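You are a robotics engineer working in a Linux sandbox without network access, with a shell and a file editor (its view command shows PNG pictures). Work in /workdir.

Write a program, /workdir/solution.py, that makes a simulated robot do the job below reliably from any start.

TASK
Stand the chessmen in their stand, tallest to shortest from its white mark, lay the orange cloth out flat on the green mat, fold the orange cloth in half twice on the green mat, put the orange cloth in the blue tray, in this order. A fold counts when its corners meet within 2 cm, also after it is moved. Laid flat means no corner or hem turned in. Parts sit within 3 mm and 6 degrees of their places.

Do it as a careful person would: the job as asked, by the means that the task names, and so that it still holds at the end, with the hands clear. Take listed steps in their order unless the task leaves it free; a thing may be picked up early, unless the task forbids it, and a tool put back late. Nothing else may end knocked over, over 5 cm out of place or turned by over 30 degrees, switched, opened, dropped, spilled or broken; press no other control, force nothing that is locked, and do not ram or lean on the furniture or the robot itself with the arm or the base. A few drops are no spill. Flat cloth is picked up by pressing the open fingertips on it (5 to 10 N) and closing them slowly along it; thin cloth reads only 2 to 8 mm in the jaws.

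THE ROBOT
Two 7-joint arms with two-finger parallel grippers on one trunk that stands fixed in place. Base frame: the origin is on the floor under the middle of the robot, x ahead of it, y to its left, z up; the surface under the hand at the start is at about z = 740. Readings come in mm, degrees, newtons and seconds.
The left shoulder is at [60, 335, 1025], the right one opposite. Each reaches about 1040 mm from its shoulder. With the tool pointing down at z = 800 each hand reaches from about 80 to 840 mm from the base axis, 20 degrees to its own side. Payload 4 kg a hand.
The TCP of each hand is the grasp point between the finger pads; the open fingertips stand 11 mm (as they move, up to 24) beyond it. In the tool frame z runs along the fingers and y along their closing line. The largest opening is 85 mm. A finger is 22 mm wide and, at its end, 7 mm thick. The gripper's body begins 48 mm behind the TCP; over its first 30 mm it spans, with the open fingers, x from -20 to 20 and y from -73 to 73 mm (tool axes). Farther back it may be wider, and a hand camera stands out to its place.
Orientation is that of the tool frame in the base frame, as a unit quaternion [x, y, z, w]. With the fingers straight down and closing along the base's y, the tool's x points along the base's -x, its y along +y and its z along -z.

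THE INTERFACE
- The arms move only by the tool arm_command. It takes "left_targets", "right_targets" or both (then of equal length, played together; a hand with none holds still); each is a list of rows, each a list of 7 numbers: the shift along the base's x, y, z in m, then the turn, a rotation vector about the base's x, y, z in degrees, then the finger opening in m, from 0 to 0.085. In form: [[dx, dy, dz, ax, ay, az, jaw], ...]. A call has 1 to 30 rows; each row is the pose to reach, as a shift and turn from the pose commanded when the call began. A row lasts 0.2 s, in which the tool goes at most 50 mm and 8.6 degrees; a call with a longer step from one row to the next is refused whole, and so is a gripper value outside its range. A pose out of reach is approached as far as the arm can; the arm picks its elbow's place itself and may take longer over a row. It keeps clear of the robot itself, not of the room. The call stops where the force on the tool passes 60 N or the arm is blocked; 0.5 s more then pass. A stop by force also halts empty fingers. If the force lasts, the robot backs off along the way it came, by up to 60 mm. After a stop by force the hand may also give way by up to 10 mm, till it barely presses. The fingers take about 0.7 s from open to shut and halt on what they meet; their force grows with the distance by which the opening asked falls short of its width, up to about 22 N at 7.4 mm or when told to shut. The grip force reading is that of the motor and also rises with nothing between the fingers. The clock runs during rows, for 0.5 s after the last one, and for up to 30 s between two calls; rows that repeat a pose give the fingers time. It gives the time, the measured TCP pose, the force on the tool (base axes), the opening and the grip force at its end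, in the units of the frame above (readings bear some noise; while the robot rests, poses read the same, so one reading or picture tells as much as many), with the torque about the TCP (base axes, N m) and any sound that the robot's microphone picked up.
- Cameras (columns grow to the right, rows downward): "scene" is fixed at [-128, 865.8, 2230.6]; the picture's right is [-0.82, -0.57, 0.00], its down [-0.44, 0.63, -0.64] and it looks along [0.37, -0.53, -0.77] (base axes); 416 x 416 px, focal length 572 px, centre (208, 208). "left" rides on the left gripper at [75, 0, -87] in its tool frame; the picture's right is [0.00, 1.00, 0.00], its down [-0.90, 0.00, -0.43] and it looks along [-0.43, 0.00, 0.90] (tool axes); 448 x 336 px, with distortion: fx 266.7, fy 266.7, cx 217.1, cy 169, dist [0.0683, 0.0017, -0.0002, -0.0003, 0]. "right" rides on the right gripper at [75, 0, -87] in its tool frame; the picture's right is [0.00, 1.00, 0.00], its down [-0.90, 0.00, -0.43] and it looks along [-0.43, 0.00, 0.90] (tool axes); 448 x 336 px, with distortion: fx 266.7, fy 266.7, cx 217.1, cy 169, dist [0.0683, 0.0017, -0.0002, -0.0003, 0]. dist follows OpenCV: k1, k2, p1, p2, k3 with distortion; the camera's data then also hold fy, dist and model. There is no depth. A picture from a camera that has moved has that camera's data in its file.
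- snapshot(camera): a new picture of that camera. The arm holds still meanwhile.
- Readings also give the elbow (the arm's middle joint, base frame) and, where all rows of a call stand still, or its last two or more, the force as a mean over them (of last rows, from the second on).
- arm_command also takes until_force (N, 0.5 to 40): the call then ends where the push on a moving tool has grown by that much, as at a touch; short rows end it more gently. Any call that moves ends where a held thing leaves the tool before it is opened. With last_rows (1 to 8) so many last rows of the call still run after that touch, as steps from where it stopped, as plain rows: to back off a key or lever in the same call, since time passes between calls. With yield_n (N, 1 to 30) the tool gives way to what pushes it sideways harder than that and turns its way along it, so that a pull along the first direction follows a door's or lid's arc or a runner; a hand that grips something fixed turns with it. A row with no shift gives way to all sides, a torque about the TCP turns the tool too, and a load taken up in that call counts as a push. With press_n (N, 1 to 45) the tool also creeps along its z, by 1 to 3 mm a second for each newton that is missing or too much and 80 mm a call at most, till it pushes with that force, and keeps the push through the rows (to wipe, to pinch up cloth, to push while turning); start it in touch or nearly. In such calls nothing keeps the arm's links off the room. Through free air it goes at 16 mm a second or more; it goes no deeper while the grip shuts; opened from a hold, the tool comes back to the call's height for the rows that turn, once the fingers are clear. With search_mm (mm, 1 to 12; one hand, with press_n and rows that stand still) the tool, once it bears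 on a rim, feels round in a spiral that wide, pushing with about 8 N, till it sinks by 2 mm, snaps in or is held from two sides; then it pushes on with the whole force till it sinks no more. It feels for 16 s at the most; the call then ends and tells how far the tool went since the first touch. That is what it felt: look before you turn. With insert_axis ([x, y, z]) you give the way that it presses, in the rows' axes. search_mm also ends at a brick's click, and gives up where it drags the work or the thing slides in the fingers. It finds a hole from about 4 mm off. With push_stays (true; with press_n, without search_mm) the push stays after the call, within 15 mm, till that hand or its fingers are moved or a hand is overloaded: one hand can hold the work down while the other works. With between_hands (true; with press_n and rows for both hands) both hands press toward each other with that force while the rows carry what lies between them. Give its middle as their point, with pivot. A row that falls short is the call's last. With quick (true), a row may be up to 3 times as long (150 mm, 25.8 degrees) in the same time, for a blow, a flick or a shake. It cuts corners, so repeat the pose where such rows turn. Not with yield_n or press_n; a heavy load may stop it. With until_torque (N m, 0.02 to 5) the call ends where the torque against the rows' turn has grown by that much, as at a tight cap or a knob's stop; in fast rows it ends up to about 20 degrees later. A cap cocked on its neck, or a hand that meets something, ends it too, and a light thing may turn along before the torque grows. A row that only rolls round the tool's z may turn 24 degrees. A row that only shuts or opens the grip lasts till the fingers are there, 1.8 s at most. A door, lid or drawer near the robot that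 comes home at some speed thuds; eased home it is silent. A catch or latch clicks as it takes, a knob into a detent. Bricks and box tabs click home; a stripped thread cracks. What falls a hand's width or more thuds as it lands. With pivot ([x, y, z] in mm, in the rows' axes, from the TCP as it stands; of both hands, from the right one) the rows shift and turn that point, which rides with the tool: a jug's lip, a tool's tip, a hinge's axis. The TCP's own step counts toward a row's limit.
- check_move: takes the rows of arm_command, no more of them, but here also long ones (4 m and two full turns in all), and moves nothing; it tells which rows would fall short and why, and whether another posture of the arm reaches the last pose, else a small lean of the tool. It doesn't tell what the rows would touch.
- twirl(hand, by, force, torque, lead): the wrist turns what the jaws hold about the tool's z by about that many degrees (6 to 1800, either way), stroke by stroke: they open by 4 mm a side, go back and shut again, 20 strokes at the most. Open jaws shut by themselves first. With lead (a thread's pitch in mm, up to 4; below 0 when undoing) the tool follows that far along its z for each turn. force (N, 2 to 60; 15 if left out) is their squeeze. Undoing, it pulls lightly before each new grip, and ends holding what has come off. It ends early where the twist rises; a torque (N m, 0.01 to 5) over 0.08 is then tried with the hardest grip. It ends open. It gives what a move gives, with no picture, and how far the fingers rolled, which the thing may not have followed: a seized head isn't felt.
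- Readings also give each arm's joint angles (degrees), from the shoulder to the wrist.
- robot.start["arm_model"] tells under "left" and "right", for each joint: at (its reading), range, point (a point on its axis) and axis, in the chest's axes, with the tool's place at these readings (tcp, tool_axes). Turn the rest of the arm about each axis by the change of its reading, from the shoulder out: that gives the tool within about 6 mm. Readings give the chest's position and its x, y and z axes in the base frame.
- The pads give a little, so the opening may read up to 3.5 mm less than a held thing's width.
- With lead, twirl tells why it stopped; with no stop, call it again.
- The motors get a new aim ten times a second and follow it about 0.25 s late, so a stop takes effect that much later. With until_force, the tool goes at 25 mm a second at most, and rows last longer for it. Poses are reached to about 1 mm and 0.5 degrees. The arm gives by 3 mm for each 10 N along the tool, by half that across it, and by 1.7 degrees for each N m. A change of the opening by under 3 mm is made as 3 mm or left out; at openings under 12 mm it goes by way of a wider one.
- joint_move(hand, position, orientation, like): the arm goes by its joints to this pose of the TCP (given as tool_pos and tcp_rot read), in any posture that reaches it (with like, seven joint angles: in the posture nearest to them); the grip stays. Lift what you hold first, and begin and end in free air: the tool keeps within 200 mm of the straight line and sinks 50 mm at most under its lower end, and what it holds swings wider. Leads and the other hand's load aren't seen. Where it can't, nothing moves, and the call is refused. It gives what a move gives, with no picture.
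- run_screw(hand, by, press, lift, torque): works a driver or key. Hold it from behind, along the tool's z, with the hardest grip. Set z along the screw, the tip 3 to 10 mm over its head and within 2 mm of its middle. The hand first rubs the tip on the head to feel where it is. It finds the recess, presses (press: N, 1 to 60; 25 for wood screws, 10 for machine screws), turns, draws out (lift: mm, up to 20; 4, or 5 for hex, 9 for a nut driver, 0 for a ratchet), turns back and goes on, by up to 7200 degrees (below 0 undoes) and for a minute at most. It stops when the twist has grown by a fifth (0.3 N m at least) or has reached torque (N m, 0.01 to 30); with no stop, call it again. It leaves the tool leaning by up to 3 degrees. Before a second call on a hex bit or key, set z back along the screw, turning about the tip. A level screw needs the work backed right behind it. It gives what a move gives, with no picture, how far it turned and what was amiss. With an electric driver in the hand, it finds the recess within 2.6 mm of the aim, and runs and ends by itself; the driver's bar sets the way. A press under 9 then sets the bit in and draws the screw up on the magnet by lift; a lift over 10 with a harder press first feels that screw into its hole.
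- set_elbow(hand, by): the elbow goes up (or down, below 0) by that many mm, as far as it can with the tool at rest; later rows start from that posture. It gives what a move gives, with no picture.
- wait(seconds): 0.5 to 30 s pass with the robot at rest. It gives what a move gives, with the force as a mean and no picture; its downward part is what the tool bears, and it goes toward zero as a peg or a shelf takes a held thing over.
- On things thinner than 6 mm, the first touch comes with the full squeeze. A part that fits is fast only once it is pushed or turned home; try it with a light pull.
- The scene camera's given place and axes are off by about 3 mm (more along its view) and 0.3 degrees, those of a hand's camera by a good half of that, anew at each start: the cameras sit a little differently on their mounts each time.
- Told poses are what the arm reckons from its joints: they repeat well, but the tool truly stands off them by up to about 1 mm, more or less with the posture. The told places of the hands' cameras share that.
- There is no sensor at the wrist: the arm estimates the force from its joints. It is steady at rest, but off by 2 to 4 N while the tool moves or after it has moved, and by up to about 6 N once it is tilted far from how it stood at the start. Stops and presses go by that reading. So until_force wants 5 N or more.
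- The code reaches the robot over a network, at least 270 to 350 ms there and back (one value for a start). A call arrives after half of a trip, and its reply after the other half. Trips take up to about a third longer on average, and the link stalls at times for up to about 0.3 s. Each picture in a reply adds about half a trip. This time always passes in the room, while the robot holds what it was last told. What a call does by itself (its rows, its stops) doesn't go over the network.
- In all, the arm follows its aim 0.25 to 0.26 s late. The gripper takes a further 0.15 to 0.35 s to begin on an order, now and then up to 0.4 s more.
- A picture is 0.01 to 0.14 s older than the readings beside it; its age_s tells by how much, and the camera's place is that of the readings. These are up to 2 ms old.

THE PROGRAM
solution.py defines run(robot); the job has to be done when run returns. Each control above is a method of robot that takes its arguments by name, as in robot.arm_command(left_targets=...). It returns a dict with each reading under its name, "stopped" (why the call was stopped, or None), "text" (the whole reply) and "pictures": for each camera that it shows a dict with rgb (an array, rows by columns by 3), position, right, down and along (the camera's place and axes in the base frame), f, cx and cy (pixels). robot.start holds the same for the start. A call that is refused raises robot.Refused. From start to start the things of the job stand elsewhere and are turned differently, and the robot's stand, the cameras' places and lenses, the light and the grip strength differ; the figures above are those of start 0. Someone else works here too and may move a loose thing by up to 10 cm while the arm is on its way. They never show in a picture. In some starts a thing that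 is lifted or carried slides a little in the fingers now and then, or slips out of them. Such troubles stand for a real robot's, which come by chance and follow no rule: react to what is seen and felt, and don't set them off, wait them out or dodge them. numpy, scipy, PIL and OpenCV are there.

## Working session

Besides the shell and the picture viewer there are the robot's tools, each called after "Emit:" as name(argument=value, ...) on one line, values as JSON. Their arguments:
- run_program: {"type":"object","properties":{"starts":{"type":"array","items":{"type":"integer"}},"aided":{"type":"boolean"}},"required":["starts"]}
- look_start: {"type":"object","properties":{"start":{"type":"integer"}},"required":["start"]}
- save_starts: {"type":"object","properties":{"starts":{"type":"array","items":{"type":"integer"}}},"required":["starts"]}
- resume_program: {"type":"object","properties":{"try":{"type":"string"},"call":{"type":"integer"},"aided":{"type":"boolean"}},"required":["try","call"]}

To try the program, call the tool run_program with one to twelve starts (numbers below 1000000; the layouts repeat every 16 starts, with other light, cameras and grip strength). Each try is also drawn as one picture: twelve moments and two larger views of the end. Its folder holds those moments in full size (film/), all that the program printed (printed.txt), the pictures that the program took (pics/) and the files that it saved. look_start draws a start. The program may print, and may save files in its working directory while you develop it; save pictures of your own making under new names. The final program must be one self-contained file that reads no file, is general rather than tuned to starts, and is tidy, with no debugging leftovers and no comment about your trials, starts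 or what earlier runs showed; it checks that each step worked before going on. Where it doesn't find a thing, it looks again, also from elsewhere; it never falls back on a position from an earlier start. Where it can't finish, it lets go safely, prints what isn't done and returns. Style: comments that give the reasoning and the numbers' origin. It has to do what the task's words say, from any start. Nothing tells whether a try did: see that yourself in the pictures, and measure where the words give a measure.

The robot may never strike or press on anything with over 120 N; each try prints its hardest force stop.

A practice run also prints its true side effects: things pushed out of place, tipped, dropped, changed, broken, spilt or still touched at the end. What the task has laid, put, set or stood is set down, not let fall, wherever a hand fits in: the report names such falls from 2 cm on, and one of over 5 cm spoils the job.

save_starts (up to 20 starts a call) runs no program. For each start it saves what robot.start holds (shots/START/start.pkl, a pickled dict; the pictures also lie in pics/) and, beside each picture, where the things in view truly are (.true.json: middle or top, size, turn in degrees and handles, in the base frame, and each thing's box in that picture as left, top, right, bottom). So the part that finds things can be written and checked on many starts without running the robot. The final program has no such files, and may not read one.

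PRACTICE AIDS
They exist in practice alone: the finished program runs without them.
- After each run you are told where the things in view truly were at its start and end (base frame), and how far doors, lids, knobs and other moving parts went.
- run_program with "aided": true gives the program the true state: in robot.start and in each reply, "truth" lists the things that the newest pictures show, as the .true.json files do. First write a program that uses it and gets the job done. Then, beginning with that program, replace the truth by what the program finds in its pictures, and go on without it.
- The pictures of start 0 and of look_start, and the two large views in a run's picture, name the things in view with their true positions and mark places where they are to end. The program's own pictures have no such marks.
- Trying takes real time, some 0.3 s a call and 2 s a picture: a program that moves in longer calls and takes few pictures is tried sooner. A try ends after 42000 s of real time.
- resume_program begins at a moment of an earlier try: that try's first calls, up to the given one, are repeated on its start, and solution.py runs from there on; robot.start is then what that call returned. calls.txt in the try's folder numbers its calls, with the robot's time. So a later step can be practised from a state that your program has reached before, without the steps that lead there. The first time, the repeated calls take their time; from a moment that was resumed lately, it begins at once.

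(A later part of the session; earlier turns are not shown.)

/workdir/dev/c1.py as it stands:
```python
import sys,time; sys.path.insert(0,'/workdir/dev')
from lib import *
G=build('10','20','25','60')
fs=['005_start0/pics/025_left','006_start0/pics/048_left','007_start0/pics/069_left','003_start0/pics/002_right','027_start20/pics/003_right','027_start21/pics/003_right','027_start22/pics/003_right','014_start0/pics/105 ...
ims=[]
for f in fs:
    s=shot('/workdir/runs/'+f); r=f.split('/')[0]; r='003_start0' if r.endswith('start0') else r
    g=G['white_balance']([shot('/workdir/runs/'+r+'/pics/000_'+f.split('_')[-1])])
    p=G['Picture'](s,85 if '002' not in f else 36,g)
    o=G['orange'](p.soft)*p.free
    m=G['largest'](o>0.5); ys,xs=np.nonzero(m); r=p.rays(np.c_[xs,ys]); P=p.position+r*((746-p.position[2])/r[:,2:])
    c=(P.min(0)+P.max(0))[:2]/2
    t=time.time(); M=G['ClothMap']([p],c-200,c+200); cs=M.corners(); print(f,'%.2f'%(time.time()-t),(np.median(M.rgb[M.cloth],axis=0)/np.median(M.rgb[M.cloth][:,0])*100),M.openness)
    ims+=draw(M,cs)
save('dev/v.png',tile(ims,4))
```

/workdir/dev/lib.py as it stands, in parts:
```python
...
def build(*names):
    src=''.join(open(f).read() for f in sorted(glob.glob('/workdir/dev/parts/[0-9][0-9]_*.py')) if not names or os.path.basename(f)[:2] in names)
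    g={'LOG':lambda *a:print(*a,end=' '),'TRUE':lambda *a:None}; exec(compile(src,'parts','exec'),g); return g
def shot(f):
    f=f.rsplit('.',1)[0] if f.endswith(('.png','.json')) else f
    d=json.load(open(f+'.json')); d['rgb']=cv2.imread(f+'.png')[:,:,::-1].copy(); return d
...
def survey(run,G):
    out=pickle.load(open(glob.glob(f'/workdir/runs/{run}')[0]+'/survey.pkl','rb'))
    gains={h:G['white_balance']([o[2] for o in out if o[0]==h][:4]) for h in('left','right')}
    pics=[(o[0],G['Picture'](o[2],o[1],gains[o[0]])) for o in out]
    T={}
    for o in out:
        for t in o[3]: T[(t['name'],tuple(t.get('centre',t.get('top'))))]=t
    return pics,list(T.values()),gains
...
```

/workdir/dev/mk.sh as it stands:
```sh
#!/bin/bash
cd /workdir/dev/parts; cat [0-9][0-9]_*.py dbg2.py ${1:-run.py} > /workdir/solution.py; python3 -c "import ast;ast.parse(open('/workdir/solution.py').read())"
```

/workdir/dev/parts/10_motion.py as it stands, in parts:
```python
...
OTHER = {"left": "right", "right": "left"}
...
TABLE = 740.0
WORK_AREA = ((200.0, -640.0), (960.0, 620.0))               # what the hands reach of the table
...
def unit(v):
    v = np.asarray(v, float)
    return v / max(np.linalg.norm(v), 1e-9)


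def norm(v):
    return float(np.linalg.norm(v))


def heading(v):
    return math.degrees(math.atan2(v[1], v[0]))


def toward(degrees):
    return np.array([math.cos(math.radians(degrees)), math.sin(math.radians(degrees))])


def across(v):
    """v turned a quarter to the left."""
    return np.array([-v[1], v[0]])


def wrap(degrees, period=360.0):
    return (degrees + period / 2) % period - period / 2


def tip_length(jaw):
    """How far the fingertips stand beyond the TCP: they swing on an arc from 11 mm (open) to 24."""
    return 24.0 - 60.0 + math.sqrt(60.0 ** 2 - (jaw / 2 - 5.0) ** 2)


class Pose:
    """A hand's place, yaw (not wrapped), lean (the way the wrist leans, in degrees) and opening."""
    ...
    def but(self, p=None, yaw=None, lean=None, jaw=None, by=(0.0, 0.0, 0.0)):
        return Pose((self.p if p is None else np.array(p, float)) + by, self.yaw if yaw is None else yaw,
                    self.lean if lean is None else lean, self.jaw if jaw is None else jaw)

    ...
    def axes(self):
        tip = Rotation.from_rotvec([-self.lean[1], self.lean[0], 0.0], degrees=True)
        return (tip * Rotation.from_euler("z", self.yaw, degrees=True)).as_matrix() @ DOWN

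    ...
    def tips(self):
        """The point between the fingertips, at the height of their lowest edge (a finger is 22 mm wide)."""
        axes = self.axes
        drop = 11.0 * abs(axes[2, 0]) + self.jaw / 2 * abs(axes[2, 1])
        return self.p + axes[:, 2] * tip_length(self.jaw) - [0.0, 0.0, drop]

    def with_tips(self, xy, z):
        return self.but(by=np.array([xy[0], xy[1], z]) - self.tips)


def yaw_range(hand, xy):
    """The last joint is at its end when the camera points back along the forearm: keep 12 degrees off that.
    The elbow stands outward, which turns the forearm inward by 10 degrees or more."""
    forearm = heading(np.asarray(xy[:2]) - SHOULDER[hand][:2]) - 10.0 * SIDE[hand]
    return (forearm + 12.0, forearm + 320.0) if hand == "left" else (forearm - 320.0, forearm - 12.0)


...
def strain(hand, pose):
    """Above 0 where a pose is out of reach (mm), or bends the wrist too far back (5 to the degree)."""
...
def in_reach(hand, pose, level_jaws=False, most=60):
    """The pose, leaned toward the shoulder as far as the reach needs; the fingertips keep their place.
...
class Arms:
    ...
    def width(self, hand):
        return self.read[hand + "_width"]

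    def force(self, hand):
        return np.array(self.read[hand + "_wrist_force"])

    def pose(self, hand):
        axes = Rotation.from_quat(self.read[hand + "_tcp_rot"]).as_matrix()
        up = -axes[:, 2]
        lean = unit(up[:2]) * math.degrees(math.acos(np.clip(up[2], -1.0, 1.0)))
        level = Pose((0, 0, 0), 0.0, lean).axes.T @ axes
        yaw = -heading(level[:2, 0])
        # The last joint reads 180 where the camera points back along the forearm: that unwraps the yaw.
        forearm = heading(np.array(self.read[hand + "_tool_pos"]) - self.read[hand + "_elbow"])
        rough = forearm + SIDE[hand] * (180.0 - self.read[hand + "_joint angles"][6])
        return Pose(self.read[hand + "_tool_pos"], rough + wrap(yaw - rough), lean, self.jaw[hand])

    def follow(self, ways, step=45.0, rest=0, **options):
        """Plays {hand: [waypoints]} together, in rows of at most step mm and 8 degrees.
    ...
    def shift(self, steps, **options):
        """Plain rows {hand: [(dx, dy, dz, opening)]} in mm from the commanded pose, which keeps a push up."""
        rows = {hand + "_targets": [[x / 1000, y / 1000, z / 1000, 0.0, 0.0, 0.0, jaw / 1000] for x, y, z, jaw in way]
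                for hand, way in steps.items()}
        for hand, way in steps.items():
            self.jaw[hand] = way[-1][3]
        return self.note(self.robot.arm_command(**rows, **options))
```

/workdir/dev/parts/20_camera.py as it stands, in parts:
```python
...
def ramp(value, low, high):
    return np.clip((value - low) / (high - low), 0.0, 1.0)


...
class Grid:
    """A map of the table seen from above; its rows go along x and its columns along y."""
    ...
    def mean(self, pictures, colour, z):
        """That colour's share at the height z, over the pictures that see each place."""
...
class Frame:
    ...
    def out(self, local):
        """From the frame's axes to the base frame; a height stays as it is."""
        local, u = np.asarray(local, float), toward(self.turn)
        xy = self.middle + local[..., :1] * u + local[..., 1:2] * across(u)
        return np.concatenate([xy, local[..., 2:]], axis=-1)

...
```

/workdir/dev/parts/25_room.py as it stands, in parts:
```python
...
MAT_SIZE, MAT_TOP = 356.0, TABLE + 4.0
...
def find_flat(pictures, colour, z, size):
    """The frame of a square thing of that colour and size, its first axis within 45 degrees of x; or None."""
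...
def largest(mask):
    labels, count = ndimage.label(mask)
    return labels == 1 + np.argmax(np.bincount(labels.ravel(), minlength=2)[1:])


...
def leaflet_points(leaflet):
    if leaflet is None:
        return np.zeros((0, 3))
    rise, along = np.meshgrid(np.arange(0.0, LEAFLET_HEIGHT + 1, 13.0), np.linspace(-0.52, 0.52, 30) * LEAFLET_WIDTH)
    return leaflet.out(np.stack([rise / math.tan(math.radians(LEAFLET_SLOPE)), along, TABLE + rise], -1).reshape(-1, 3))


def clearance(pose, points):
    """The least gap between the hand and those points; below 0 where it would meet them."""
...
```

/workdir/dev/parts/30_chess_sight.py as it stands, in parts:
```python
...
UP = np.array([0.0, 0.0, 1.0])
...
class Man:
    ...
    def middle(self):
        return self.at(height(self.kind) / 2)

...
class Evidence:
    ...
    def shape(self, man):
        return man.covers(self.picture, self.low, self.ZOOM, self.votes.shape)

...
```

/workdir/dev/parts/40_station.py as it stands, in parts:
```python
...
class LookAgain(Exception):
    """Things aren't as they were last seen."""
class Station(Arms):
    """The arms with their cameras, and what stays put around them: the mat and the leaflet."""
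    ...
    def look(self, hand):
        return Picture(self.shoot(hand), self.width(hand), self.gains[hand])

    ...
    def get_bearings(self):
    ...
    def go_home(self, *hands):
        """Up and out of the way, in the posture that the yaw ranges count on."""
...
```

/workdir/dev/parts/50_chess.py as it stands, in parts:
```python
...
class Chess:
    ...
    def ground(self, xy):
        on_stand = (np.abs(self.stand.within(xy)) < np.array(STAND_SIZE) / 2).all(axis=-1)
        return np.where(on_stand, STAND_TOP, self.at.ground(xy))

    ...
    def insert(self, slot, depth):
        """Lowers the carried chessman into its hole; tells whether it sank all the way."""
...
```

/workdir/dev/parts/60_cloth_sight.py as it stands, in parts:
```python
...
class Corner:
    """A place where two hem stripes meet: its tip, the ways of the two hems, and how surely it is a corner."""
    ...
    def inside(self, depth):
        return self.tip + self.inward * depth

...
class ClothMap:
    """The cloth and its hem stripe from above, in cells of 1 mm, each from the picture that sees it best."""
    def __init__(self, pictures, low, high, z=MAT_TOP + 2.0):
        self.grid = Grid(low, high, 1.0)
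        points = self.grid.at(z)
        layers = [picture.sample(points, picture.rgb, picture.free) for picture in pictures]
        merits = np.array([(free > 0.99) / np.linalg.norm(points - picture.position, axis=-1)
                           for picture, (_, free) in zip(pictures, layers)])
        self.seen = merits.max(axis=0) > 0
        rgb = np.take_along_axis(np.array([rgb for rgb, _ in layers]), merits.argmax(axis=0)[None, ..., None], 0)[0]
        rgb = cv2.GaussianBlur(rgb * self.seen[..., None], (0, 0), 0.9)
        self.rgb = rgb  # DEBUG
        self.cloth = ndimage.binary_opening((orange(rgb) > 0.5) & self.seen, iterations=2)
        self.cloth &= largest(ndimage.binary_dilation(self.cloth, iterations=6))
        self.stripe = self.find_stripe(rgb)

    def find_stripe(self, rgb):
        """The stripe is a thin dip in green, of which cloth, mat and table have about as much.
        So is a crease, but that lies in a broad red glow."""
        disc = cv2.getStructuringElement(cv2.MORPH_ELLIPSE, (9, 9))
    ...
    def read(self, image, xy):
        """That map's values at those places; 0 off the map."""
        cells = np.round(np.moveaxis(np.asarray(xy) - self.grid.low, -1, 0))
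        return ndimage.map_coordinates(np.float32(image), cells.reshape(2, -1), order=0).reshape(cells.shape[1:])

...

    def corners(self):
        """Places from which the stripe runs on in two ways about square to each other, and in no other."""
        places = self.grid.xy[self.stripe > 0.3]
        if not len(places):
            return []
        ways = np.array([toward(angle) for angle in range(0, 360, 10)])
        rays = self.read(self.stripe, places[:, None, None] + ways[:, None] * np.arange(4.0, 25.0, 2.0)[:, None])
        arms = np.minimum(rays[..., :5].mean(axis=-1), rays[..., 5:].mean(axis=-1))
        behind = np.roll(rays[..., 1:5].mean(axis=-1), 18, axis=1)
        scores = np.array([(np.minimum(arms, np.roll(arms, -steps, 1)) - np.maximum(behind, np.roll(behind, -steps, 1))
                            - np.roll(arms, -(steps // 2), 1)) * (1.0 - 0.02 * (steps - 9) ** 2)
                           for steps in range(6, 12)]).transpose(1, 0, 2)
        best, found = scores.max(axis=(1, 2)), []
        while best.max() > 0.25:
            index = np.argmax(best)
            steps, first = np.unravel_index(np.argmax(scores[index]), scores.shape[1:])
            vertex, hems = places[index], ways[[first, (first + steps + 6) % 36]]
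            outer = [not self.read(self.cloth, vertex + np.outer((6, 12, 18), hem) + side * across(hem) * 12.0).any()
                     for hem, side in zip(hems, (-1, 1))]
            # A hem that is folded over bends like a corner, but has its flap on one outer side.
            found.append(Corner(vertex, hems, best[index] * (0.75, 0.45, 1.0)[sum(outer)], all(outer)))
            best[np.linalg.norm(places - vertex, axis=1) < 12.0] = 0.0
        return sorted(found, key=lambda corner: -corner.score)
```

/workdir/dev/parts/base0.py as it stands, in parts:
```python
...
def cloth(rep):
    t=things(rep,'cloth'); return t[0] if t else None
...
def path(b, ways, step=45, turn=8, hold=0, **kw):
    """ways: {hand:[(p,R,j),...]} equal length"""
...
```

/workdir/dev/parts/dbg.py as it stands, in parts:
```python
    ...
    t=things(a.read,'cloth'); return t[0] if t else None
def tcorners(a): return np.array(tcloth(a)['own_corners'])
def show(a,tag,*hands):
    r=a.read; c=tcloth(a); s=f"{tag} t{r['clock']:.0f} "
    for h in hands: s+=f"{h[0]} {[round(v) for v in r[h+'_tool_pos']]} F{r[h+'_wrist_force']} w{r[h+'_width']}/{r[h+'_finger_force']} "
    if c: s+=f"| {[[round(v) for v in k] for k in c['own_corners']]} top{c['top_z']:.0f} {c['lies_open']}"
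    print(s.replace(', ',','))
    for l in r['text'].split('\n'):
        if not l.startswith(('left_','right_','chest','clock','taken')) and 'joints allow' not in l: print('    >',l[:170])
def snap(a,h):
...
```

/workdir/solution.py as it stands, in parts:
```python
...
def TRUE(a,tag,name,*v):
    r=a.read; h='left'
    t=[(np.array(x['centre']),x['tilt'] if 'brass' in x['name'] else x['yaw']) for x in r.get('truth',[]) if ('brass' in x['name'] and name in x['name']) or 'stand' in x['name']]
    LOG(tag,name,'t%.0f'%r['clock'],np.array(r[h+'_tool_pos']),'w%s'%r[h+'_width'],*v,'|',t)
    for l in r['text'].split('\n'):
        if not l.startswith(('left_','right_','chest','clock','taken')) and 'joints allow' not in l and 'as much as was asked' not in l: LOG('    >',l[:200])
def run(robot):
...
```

View /workdir/dev/v.png

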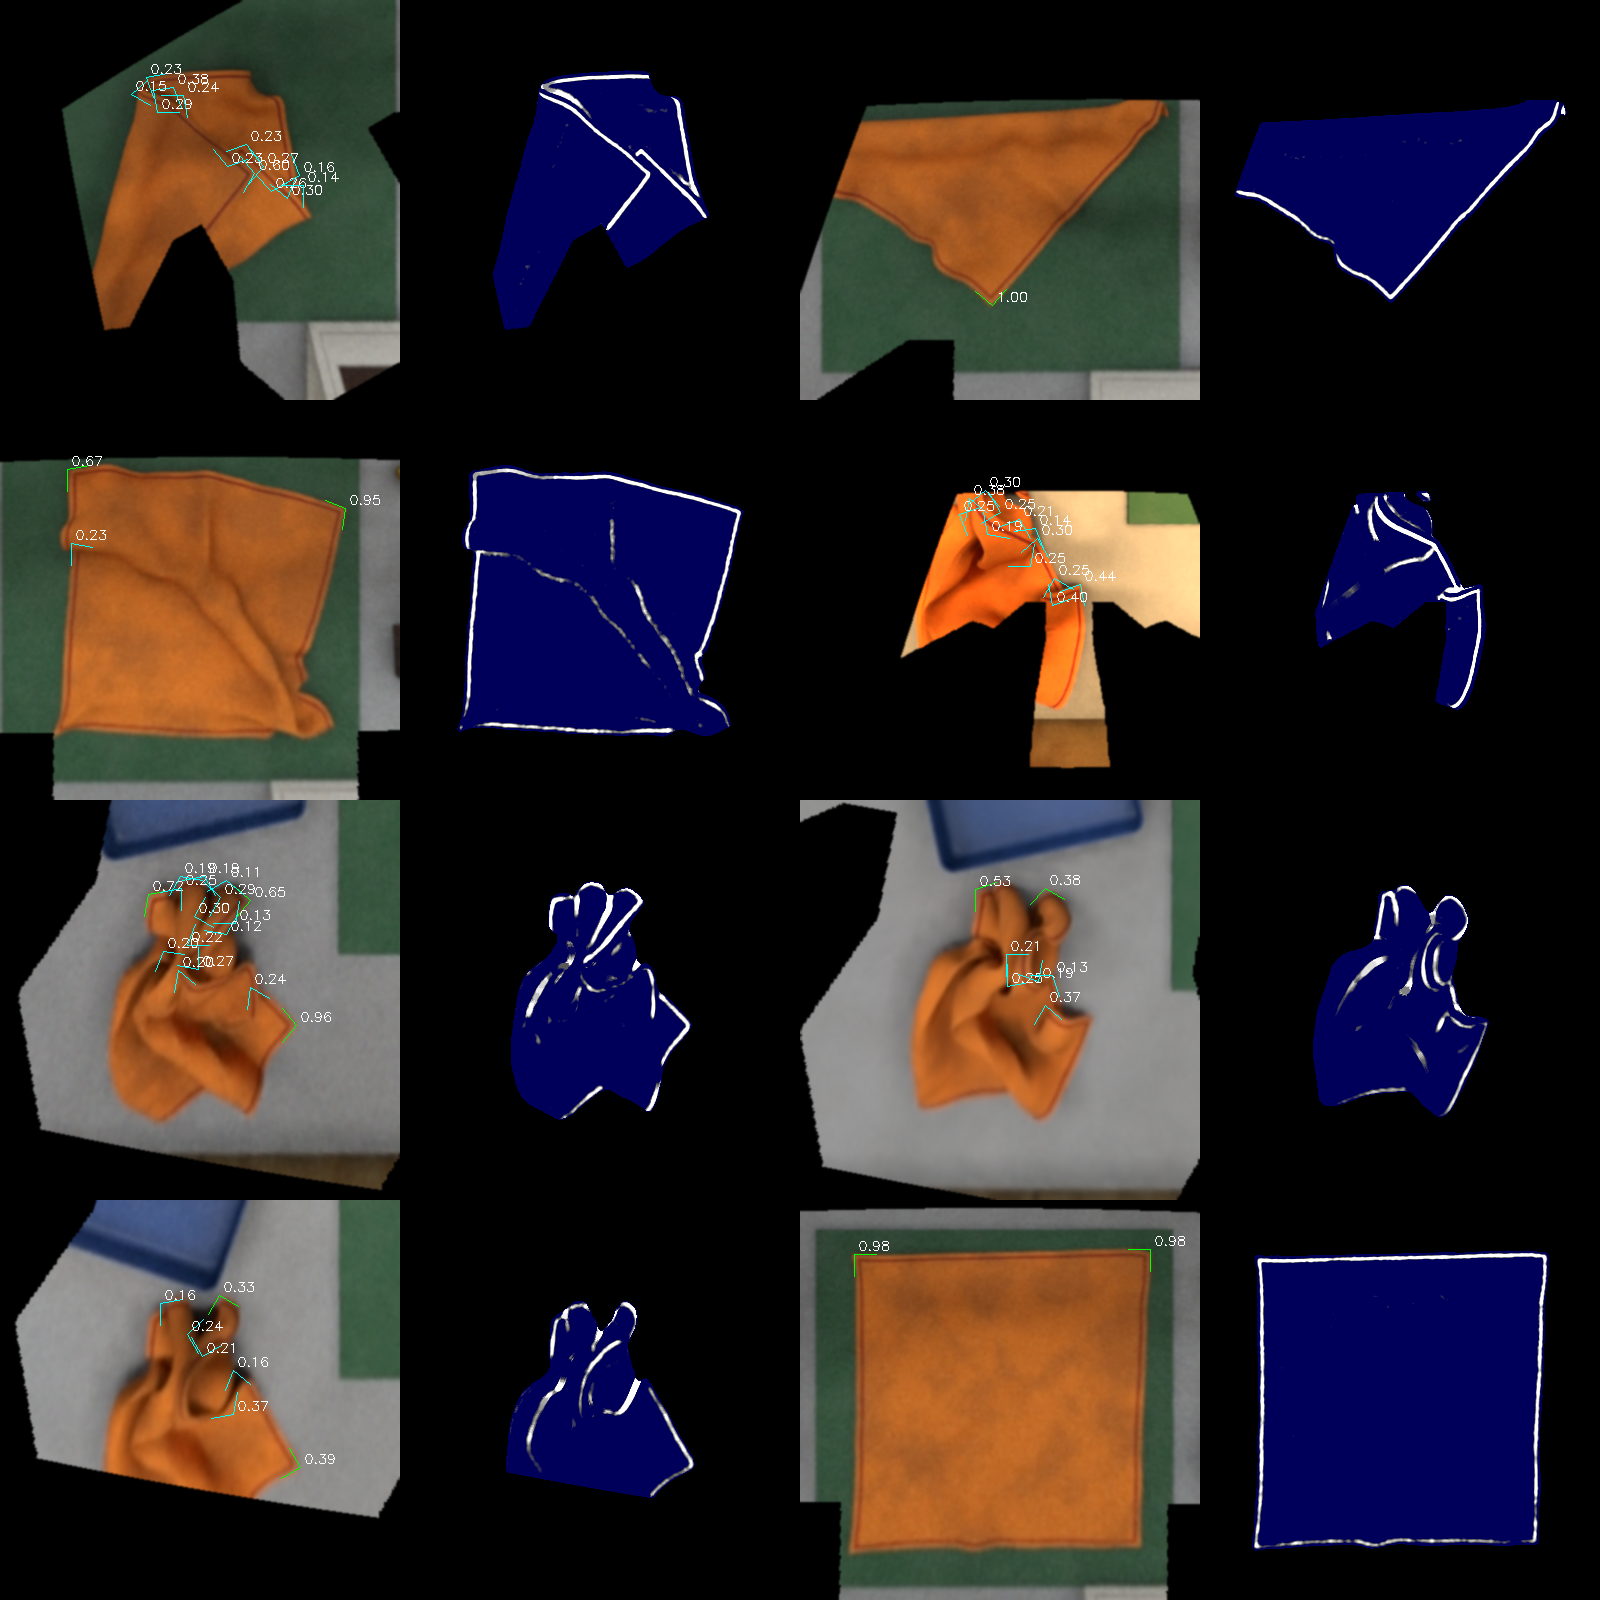

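```bash
cd /workdir && python3 - <<'E'
import re
p='dev/parts/60_cloth_sight.py'; s=open(p).read()
a=s.index('    def corners(self)')
s=s[:a]+'''    def along_stripe(self, xy, ways):
        """How much the stripe shows at those places, or 1 mm beside them, and runs those ways."""
        doubled = (ways[..., 0] + 1j * ways[..., 1]) ** 2
        agreement = self.read(self.course.real, xy) * doubled.real + self.read(self.course.imag, xy) * doubled.imag
        return self.read(cv2.dilate(np.float32(self.stripe), np.ones((3, 3))), xy) * ramp(agreement, 0.3, 0.7)

    def corners(self):
        """Places from which the stripe runs on in two ways about square to each other, and in no other."""
        places = self.grid.xy[ndimage.binary_dilation(self.stripe > 0.4)]
        if not len(places):
            return []
        ways = np.array([toward(angle) for angle in range(0, 360, 10)])[:, None]
        rays = self.along_stripe(places[:, None, None] + ways * np.arange(5.0, 26.0, 2.0)[:, None], ways)
        arms = np.minimum(rays[..., :5].mean(axis=-1), rays[..., 5:].mean(axis=-1))
        behind = np.roll(rays[..., 1:5].mean(axis=-1), 18, axis=1)
        scores = np.array([(np.minimum(arms, np.roll(arms, -steps, 1)) - np.maximum(behind, np.roll(behind, -steps, 1)))
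                           * (1.0 - 0.03 * (steps - 8.5) ** 2) for steps in range(6, 12)]).transpose(1, 0, 2)
        best, found = scores.max(axis=(1, 2)), []
        while best.max() > 0.3:
            # The scores have a flat top: take its middle.
            near = np.linalg.norm(places - places[np.argmax(best)], axis=1) < 10.0
            index, steps, first = np.nonzero(scores[near] > 0.93 * best.max())
            vertex = places[near][index].mean(axis=0)
            hems = [unit(ways[turn % 36, 0].sum(axis=0)) for turn in (first, first + steps + 6)]
            outer = [not self.read(self.cloth, vertex + np.outer((6, 12, 18), hem) + side * across(hem) * 12.0).any()
                     for hem, side in zip(hems, (-1, 1))]
            # A hem that is folded over bends like a corner, but has its flap on one outer side.
            found.append(Corner(vertex, hems, best.max() * (0.75, 0.5, 1.0)[sum(outer)], all(outer)))
            best[near] = 0.0
        return sorted(found, key=lambda corner: -corner.score)
'''
s=s.replace('''        self.stripe = self.find_stripe(rgb)
''','''        self.stripe = self.find_stripe(rgb)
        # The way the stripe runs, as a complex number of twice its angle, so that forward and back agree.
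        slope = ndimage.gaussian_filter(self.stripe, 1.0, (1, 0)) + 1j * ndimage.gaussian_filter(self.stripe, 1.0, (0, 1))
        self.course = -ndimage.gaussian_filter(slope ** 2, 1.8) / (ndimage.gaussian_filter(abs(slope) ** 2, 1.8) + 1e-4)
''')
open(p,'w').write(s)
E
python3 dev/c1.py
```

```text
005_start0/pics/025_left 0.20 [100.   52.6  20.5] 0.37521401896006895
006_start0/pics/048_left 0.11 [100.   53.4  20.5] 0.4077334099396725
007_start0/pics/069_left 0.30 [100.   54.   21.7] 0.7478310830221201
003_start0/pics/002_right 0.13 [100.   40.5   9.6] 0.21239873599540363
027_start20/pics/003_right 0.15 [100.   52.3  21.6] 0.32059752944556164
027_start21/pics/003_right 0.13 [100.   52.5  21.5] 0.3114852054007469
027_start22/pics/003_right 0.11 [100.   51.3  19.8] 0.26540649238724506
014_start0/pics/105_left 0.22 [100.   55.1  21.8] 0.9620798621085895
```

View /workdir/dev/v.png

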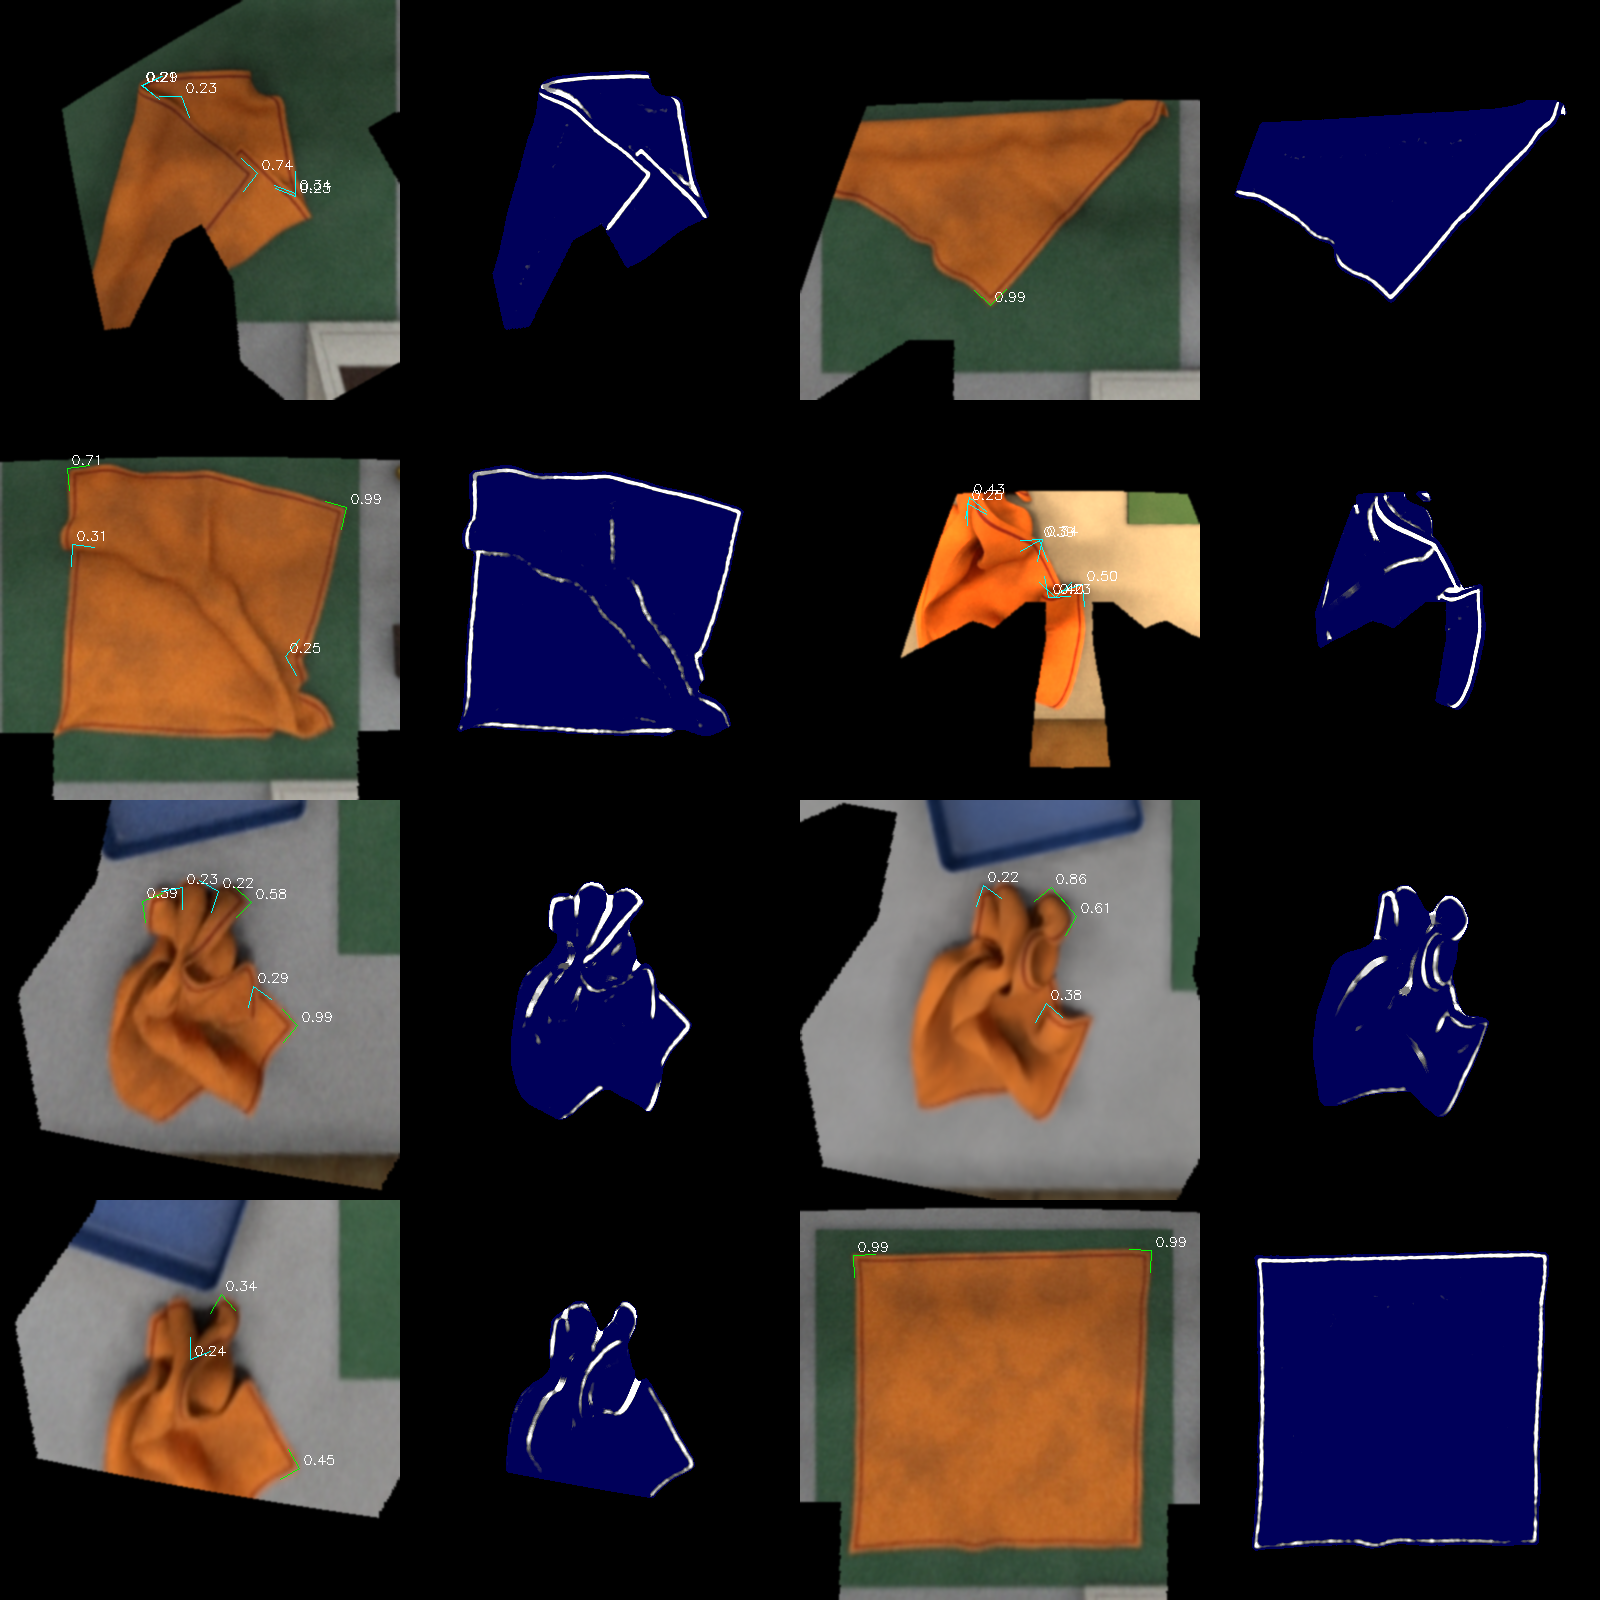

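```bash
cd /workdir && cat > dev/c2.py <<'E'
import sys,time; sys.path.insert(0,'/workdir/dev')
from lib import *
G=build('10','20','25','60')
f='014_start0/pics/105_left'
s=shot('/workdir/runs/'+f)
g=G['white_balance']([shot('/workdir/runs/003_start0/pics/000_left')])
p=G['Picture'](s,85,g)
M=G['ClothMap']([p],(312,-280),(712,120))
P=M.points; c=P[np.argmax(P@[1,1])]; print(c); i,j=(c-M.grid.low).astype(int)
print((M.stripe[i-14:i+1,j-14:j+1]*9.9).astype(int))
print((M.course.real[i-14:i+1,j-14:j+1]*9.9).astype(int))
v=c-4
for w in ([-1.,0],[0,-1.]):
    w=np.array(w); print(M.along_stripe(v+w*np.arange(5,26,2.)[:,None],w))
print([(k.tip,k.score) for k in M.corners()])
E
python3 dev/c2.py
```

```text
[645.  64.]
[[0 0 0 0 0 0 0 0 0 1 6 8 5 0 0]
 [0 0 0 0 0 0 0 0 0 1 6 7 4 0 0]
 [0 0 0 0 0 0 0 0 0 1 6 7 4 0 0]
 [0 0 0 0 0 0 0 0 0 3 7 8 3 0 0]
 [0 0 0 0 0 0 0 0 0 4 9 9 4 0 0]
 [0 0 0 0 0 0 0 0 0 5 9 9 5 0 0]
 [0 0 0 0 0 0 0 0 0 6 9 9 5 0 0]
 [0 0 0 0 0 0 0 0 1 6 9 9 5 0 0]
 [0 0 0 0 0 0 0 0 2 7 9 9 4 0 0]
 [0 0 0 0 0 0 0 0 2 8 9 9 3 0 0]
 [0 0 0 0 0 0 0 0 2 7 9 7 3 0 0]
 [0 0 0 0 0 0 0 1 4 8 9 7 3 0 0]
 [2 2 2 2 2 3 4 5 6 8 8 5 1 0 0]
 [3 3 3 3 3 5 6 6 7 7 6 3 0 0 0]
 [2 2 2 1 2 3 4 5 5 5 3 0 0 0 0]]
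[[ 0  0  2  6  8  9  9  9  9  9  8  8  9  9  9]
 [ 0  0  2  6  8  9  9  9  9  8  8  8  9  9  9]
 [ 0  0  2  6  8  8  9  8  8  8  8  8  9  9  9]
 [ 0  0  3  7  8  8  9  8  8  8  8  8  9  9  9]
 [ 0  0  4  7  8  9  9  9  8  8  8  9  9  9  9]
 [ 0  0  3  7  8  9  9  9  9  9  9  9  9  9  9]
 [-3 -2  1  6  8  8  9  9  9  9  9  9  9  9  9]
 [-6 -6 -2  2  6  8  8  9  9  9  9  9  9  9  9]
 [-8 -7 -5 -1  3  6  7  8  8  9  9  9  9  9  9]
 [-8 -8 -7 -4  0  3  5  7  8  8  8  8  9  9  9]
 [-8 -8 -7 -5 -2  0  3  5  6  7  7  8  8  8  8]
 [-7 -8 -8 -6 -4 -1  0  2  4  5  5  6  7  7  8]
 [-7 -8 -7 -6 -5 -3 -1  0  1  2  3  4  5  6  7]
 [-7 -8 -7 -6 -5 -4 -3 -2 -1  0  0  2  3  4  5]
 [-7 -8 -7 -7 -6 -5 -5 -5 -4 -3 -1  0  1  3  4]]
[1.  1.  0.8 1.  1.  1.  1.  0.8 0.5 0.4 0.5]
[0. 0. 0. 0. 0. 0. 0. 0. 0. 0. 0.]
[(array([353.9,  76.8]), np.float64(0.9925)), (array([ 357.9, -221.2]), np.float64(0.9925))]
```

```bash
cd /workdir && cat > dev/parts/70_cloth_moves.py <<'E'


# ---- Handling the cloth

TRAY_SIZE, TRAY_RIM = 200.0, TABLE + 25.0


def hand_points(pose):
    """Points on a hand's gripper, wrist and camera, for the other hand to keep clear of."""
    half, tip = pose.jaw / 2, tip_length(pose.jaw)
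    rings = [(11, half + 8, tip), (20, half + 45, tip - 60), (38, 73, tip - 100), (50, 50, tip - 130), (50, 50, tip - 220)]
    points = [(x * u, y * v, z) for x, y, z in rings for u in (-1, 0, 1) for v in (-1, 0, 1)]
    points += [(x, y, z) for x in (60, 100) for y in (-35, 0, 35) for z in (-70, -130)]
    return pose.p + np.array(points) @ pose.axes.T


class ClothWork:
    """The looks and moves that the three cloth steps share."""
    PINCH_JAW = 50.0
    HOVER = 95.0                            # fingertips over the mat: clear of a heap and of the chessmen

    def __init__(self, station, fixed):
        self.at, self.fixed = station, fixed            # fixed: points of the stand, the chessmen and the leaflet
        self.tray, self.map = None, None

    # -- Looking

    def scan(self, hand, low, high):
        """Maps that part of the table in strips, each seen from near enough for the stripe to show."""
        low, high, pictures = np.array(low), np.array(high), []
        counts = np.ceil((high - low) / (155.0, 430.0))
        xs, ys = [a + (b - a) * (np.arange(count) + 0.5) / count for a, b, count in zip(low, high, counts)]
        now = self.at.pose(hand)
        if now.tips[2] < MAT_TOP + self.HOVER:
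            self.go({hand: [in_reach(hand, now.with_tips(now.tips[:2], MAT_TOP + self.HOVER))]})
        for x in sorted(xs, key=lambda x: x * np.sign(xs.mean() - now.p[0])):
            for y in ys:
                pose = Pose((x + 10.0, y, MAT_TOP + 200.0), np.clip(0.0, *yaw_range(hand, (x, y))))
                while strain(hand, pose) > 0 and pose.p[0] > x - 90.0:       # the view reaches on between the fingers
                    pose = pose.but(by=(-10.0, 0.0, 0.0))
                self.go({hand: [in_reach(hand, pose)]}, rest=1)
                pictures.append(self.at.look(hand))
        self.map = ClothMap(pictures, low - 30.0, high + 30.0)
        MAP(self, self.map, "scan", pictures)
        return self.map

    def find_cloth(self, turn):
        """Finds the cloth and the tray in wide views, and maps the cloth from close by."""
        self.at.go_home("left")
        pictures = self.at.survey("right", turn)
        self.tray = find_flat(pictures, blue, TRAY_RIM - 5.0, TRAY_SIZE) or self.tray
        grid = Grid(*WORK_AREA, 6.0)
        found = grid.xy[largest(grid.mean(pictures, orange, MAT_TOP + 10.0) > 0.4)]
        if len(found) * grid.step ** 2 < 0.1 * CLOTH_SIDE ** 2:
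            raise LookAgain("the cloth isn't in view")
        return self.scan("right", found.min(axis=0) - 15.0, found.max(axis=0) + 15.0)

    def scan_mat(self, hand):
        return self.scan(hand, self.at.mat.middle - 205.0, self.at.mat.middle + 205.0)

    # -- Moving

    def go(self, ways, **options):
        stopped = self.at.follow(ways, **options)
        STATE(self, "go", *ways)
        if stopped:
            raise LookAgain(stopped)

    def obstacles(self, hand):
        points = [self.fixed, hand_points(self.at.pose(OTHER[hand]))]
        if self.tray is not None:
            rim = np.linspace(-0.5, 0.5, 15) * TRAY_SIZE
            points.append(self.tray.out([point for a in rim for b in rim[[0, -1]]
                                         for point in ((a, b, TRAY_RIM), (b, a, TRAY_RIM))]))
        # Beyond the cloth and the mat, the room isn't known to be free.
        limit = max(self.map.points[:, 0].max(initial=0.0), self.at.mat.middle[0] + MAT_SIZE) + 5.0
        points.append(np.moveaxis(np.mgrid[limit:limit + 1, -700:700:30, TABLE:TABLE + 200:30], 0, -1).reshape(-1, 3))
        return np.concatenate(points)

    def plan_touch(self, hand, xy, camera_way, jaw, turns):
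        """A pose with both fingertips on that place, the camera about that way, and how awkward it is.
        turns: {degrees by which the hand may be turned from that: what that costs}."""
        low, high = yaw_range(hand, xy)
        obstacles, plans = self.obstacles(hand), [(None, math.inf)]
        obstacles = obstacles[np.linalg.norm(obstacles[:, :2] - xy, axis=1) < 260.0]
        for turn, cost in turns.items():
            yaw = low + (heading(camera_way) - 180.0 + turn - low) % 360.0
            if yaw <= high and cost < min(cost for _, cost in plans):
                pose = in_reach(hand, Pose((0, 0, 0), yaw, jaw=jaw).with_tips(xy, self.at.ground(xy)), True, 35)
                tight = 10.0 - min(clearance(pose, obstacles), clearance(pose.but(by=UP * 60.0), obstacles))
                plans.append((pose, cost + norm(pose.lean) / 10.0 + max(strain(hand, pose), 0.0) + max(tight, 0.0)))
        return min(plans, key=lambda plan: plan[1])

    def hover(self, poses):
        ways = {}
        for hand, pose in poses.items():
            now = self.at.pose(hand)
            ways[hand] = [in_reach(hand, now.with_tips(now.tips[:2], max(now.tips[2], MAT_TOP + self.HOVER))),
                          in_reach(hand, pose.with_tips(pose.tips[:2], MAT_TOP + self.HOVER))]
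        self.go(ways, rest=1)

    def press(self, poses, force):
        """Sets the open fingertips on the cloth."""
        self.go({hand: [pose.but(by=UP * 25.0)] for hand, pose in poses.items()})
        self.go({hand: [pose.but(by=UP * 2.5)] for hand, pose in poses.items()}, step=12.0)
        self.at.shift({hand: [(0, 0, 0, pose.jaw)] * 3 for hand, pose in poses.items()}, press_n=force)
        STATE(self, "press", *poses)

    def pinch(self, poses):
        """Presses and shuts. The fingertips reach farther as they shut, so the hand backs off by as much."""
        self.press(poses, 7.0)
        self.at.shift({hand: [(*(pose.axes[:, 2] * (tip_length(pose.jaw) - tip_length(0.0))), 0.0)] * 5
                       for hand, pose in poses.items()})
        STATE(self, "pinch", *poses)
        if not all(self.holds(hand) for hand in poses):
            raise LookAgain("the fingers took no cloth")

    def holds(self, hand):
        return self.at.jaw[hand] == 0.0 and self.at.width(hand) > 0.8

    def release(self, *hands):
        self.at.shift({hand: [(0, 0, 0, self.PINCH_JAW)] * 3 for hand in hands})
        poses = {hand: self.at.pose(hand) for hand in hands}
        self.go({hand: [in_reach(hand, pose.with_tips(pose.tips[:2], max(pose.tips[2], MAT_TOP + self.HOVER)))]
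                 for hand, pose in poses.items()})
E
cat > dev/parts/dbg2.py <<'E'

import re,pickle
np.set_printoptions(precision=1,suppress=True,linewidth=250)
LOGF=open('log.txt','w')
def fmt(v):
    if isinstance(v,(float,np.floating)): return '%.2f'%v
    if isinstance(v,(list,tuple)): return '['+' '.join(fmt(x) for x in v)+']'
    return re.sub(r'\s+',' ',str(v)).replace('[ ','[')
def LOG(*a): print(*[fmt(x) for x in a],file=LOGF,flush=True)
def NOTES(r):
    for l in r['text'].split('\n'):
        if not l.startswith(('left_','right_','chest','clock','taken')) and 'joints allow' not in l and 'as much as was asked' not in l: LOG('    >',l[:200])
def TRUE(a,tag,name,*v):
    r=a.read; h='left'
    t=[(np.array(x['centre']),x['tilt'] if 'brass' in x['name'] else x['yaw']) for x in r.get('truth',[]) if ('brass' in x['name'] and name in x['name']) or 'stand' in x['name']]
    LOG(tag,name,'t%.0f'%r['clock'],np.array(r[h+'_tool_pos']),'w%s'%r[h+'_width'],*v,'|',t)
    NOTES(r)
def TCLOTH(a):
    t=[x for x in a.read.get('truth',[]) if 'cloth' in x['name']]
    return t[0] if t else None
def STATE(w,tag,*hands):
    r=w.at.read; c=TCLOTH(w.at)
    LOG('  ',tag,'t%.0f'%r['clock'],*[x for h in hands for x in (h[0],np.array(r[h+'_tool_pos']).round().astype(int),'y%.0f l%.0f'%(w.at.pose(h).yaw,norm(w.at.pose(h).lean)),'F',np.array(r[h+'_wrist_force']),'w%s'%r[h+'_width'])])
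    NOTES(r)
NMAP=[0]
def MAP(w,m,tag,pictures=None):
    c=TCLOTH(w.at); cs=m.corners(); NMAP[0]+=1
    a=np.ascontiguousarray(m.rgb.copy())
    px=lambda p:tuple(int(round(v)) for v in (np.array(p[:2])-m.grid.low)[::-1])
    for k in cs:
        if k.score>0.3:
            for h in k.hems: cv2.line(a,px(k.tip),px(k.tip+h*22),(0,255,0) if k.free else (0,255,255),1)
            cv2.putText(a,'%.2f'%k.score,px(k.tip+[-4,4]),0,0.45,(255,255,255),1)
    T=np.array(c['own_corners']) if c else None
    for t in (T if c else []): cv2.circle(a,px(t),4,(255,0,255),1)
    cv2.putText(a,'%d %s t%.0f o%.2f'%(NMAP[0],tag,w.at.read['clock'],m.openness),(3,a.shape[0]-6),0,0.5,(255,255,0),1)
    cv2.imwrite('map_%03d_%s.jpg'%(NMAP[0],tag),np.clip(a,0,255).astype(np.uint8)[...,::-1],[1,90])
    if pictures: pickle.dump(dict(pics=[dict(p.__dict__,rgb=np.float16(p.rgb),soft=None,brass=None,free=np.uint8(p.free)) for p in pictures],low=m.grid.low,shape=m.cloth.shape,truth=c,mat=w.at.mat.middle),open('map_%03d_%s.pkl'%(NMAP[0],tag),'wb'))
    LOG('MAP',NMAP[0],tag,'t%.0f'%w.at.read['clock'],'open',m.openness,[(k.tip.round().astype(int),k.score,'F' if k.free else '', ('e%.0f'%np.linalg.norm(T[:,:2]-k.tip,axis=1).min()) if c else '') for k in cs[:5]],'|',c and (T.round().astype(int),c['top_z'],c['lies_open']))
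E
cat > dev/parts/e1.py <<'E'
TURNS={t+f:abs(t)/15.0+(0.5 if f else 0) for f in (0,180) for t in (0,15,-15,30,-30,45,-45,60,-60,80,-80)}
def run(robot):
    at=Station(robot)
    at.get_bearings()
    w=ClothWork(at,leaflet_points(at.leaflet))
    m=w.find_cloth(0)
    plans=[(c,*w.plan_touch('right',c.inside(32),c.inward,50,TURNS)) for c in m.corners()[:6]]
    c,pose,cost=max(plans,key=lambda p:p[0].score-p[2]/15)
    LOG('take',c.tip,c.score,pose.yaw,pose.lean,cost)
    flip=abs(wrap(pose.yaw+180-heading(c.inward)))>90
    w.hover({'right':pose})
    MAP(w,ClothMap([at.look('right')],c.tip-100,c.tip+100),'close')
    w.pinch({'right':pose}); h='right'
    way=at.mat.out((1,-1))-at.mat.middle; way=unit(way); a,b=at.mat.middle-way*215,at.mat.middle+way*215
    for yaw in (-45,-135,-225,-45):
        now=at.pose(h); up=lambda xy,z,yaw: in_reach(h,Pose((0,0,0),yaw,jaw=0).with_tips(xy,MAT_TOP+z))
        w.go({h:[up(now.tips[:2],z,now.yaw) for z in (100,200,300,430)]+[up(a,420,yaw)]},rest=3)
        w.go({h:[up(a,385,yaw)]+[up(a+(b-a)*f,385-350*f,yaw) for f in (.33,.66,1)]},step=30)
        LOG('yaw',yaw,'flip',flip,'hold',at.pose(h).tips)
        w.scan('left',at.mat.middle-205,at.mat.middle+[100,205])
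        at.go_home('left')
E
dev/mk.sh e1.py && echo ok
```

```text
ok
```

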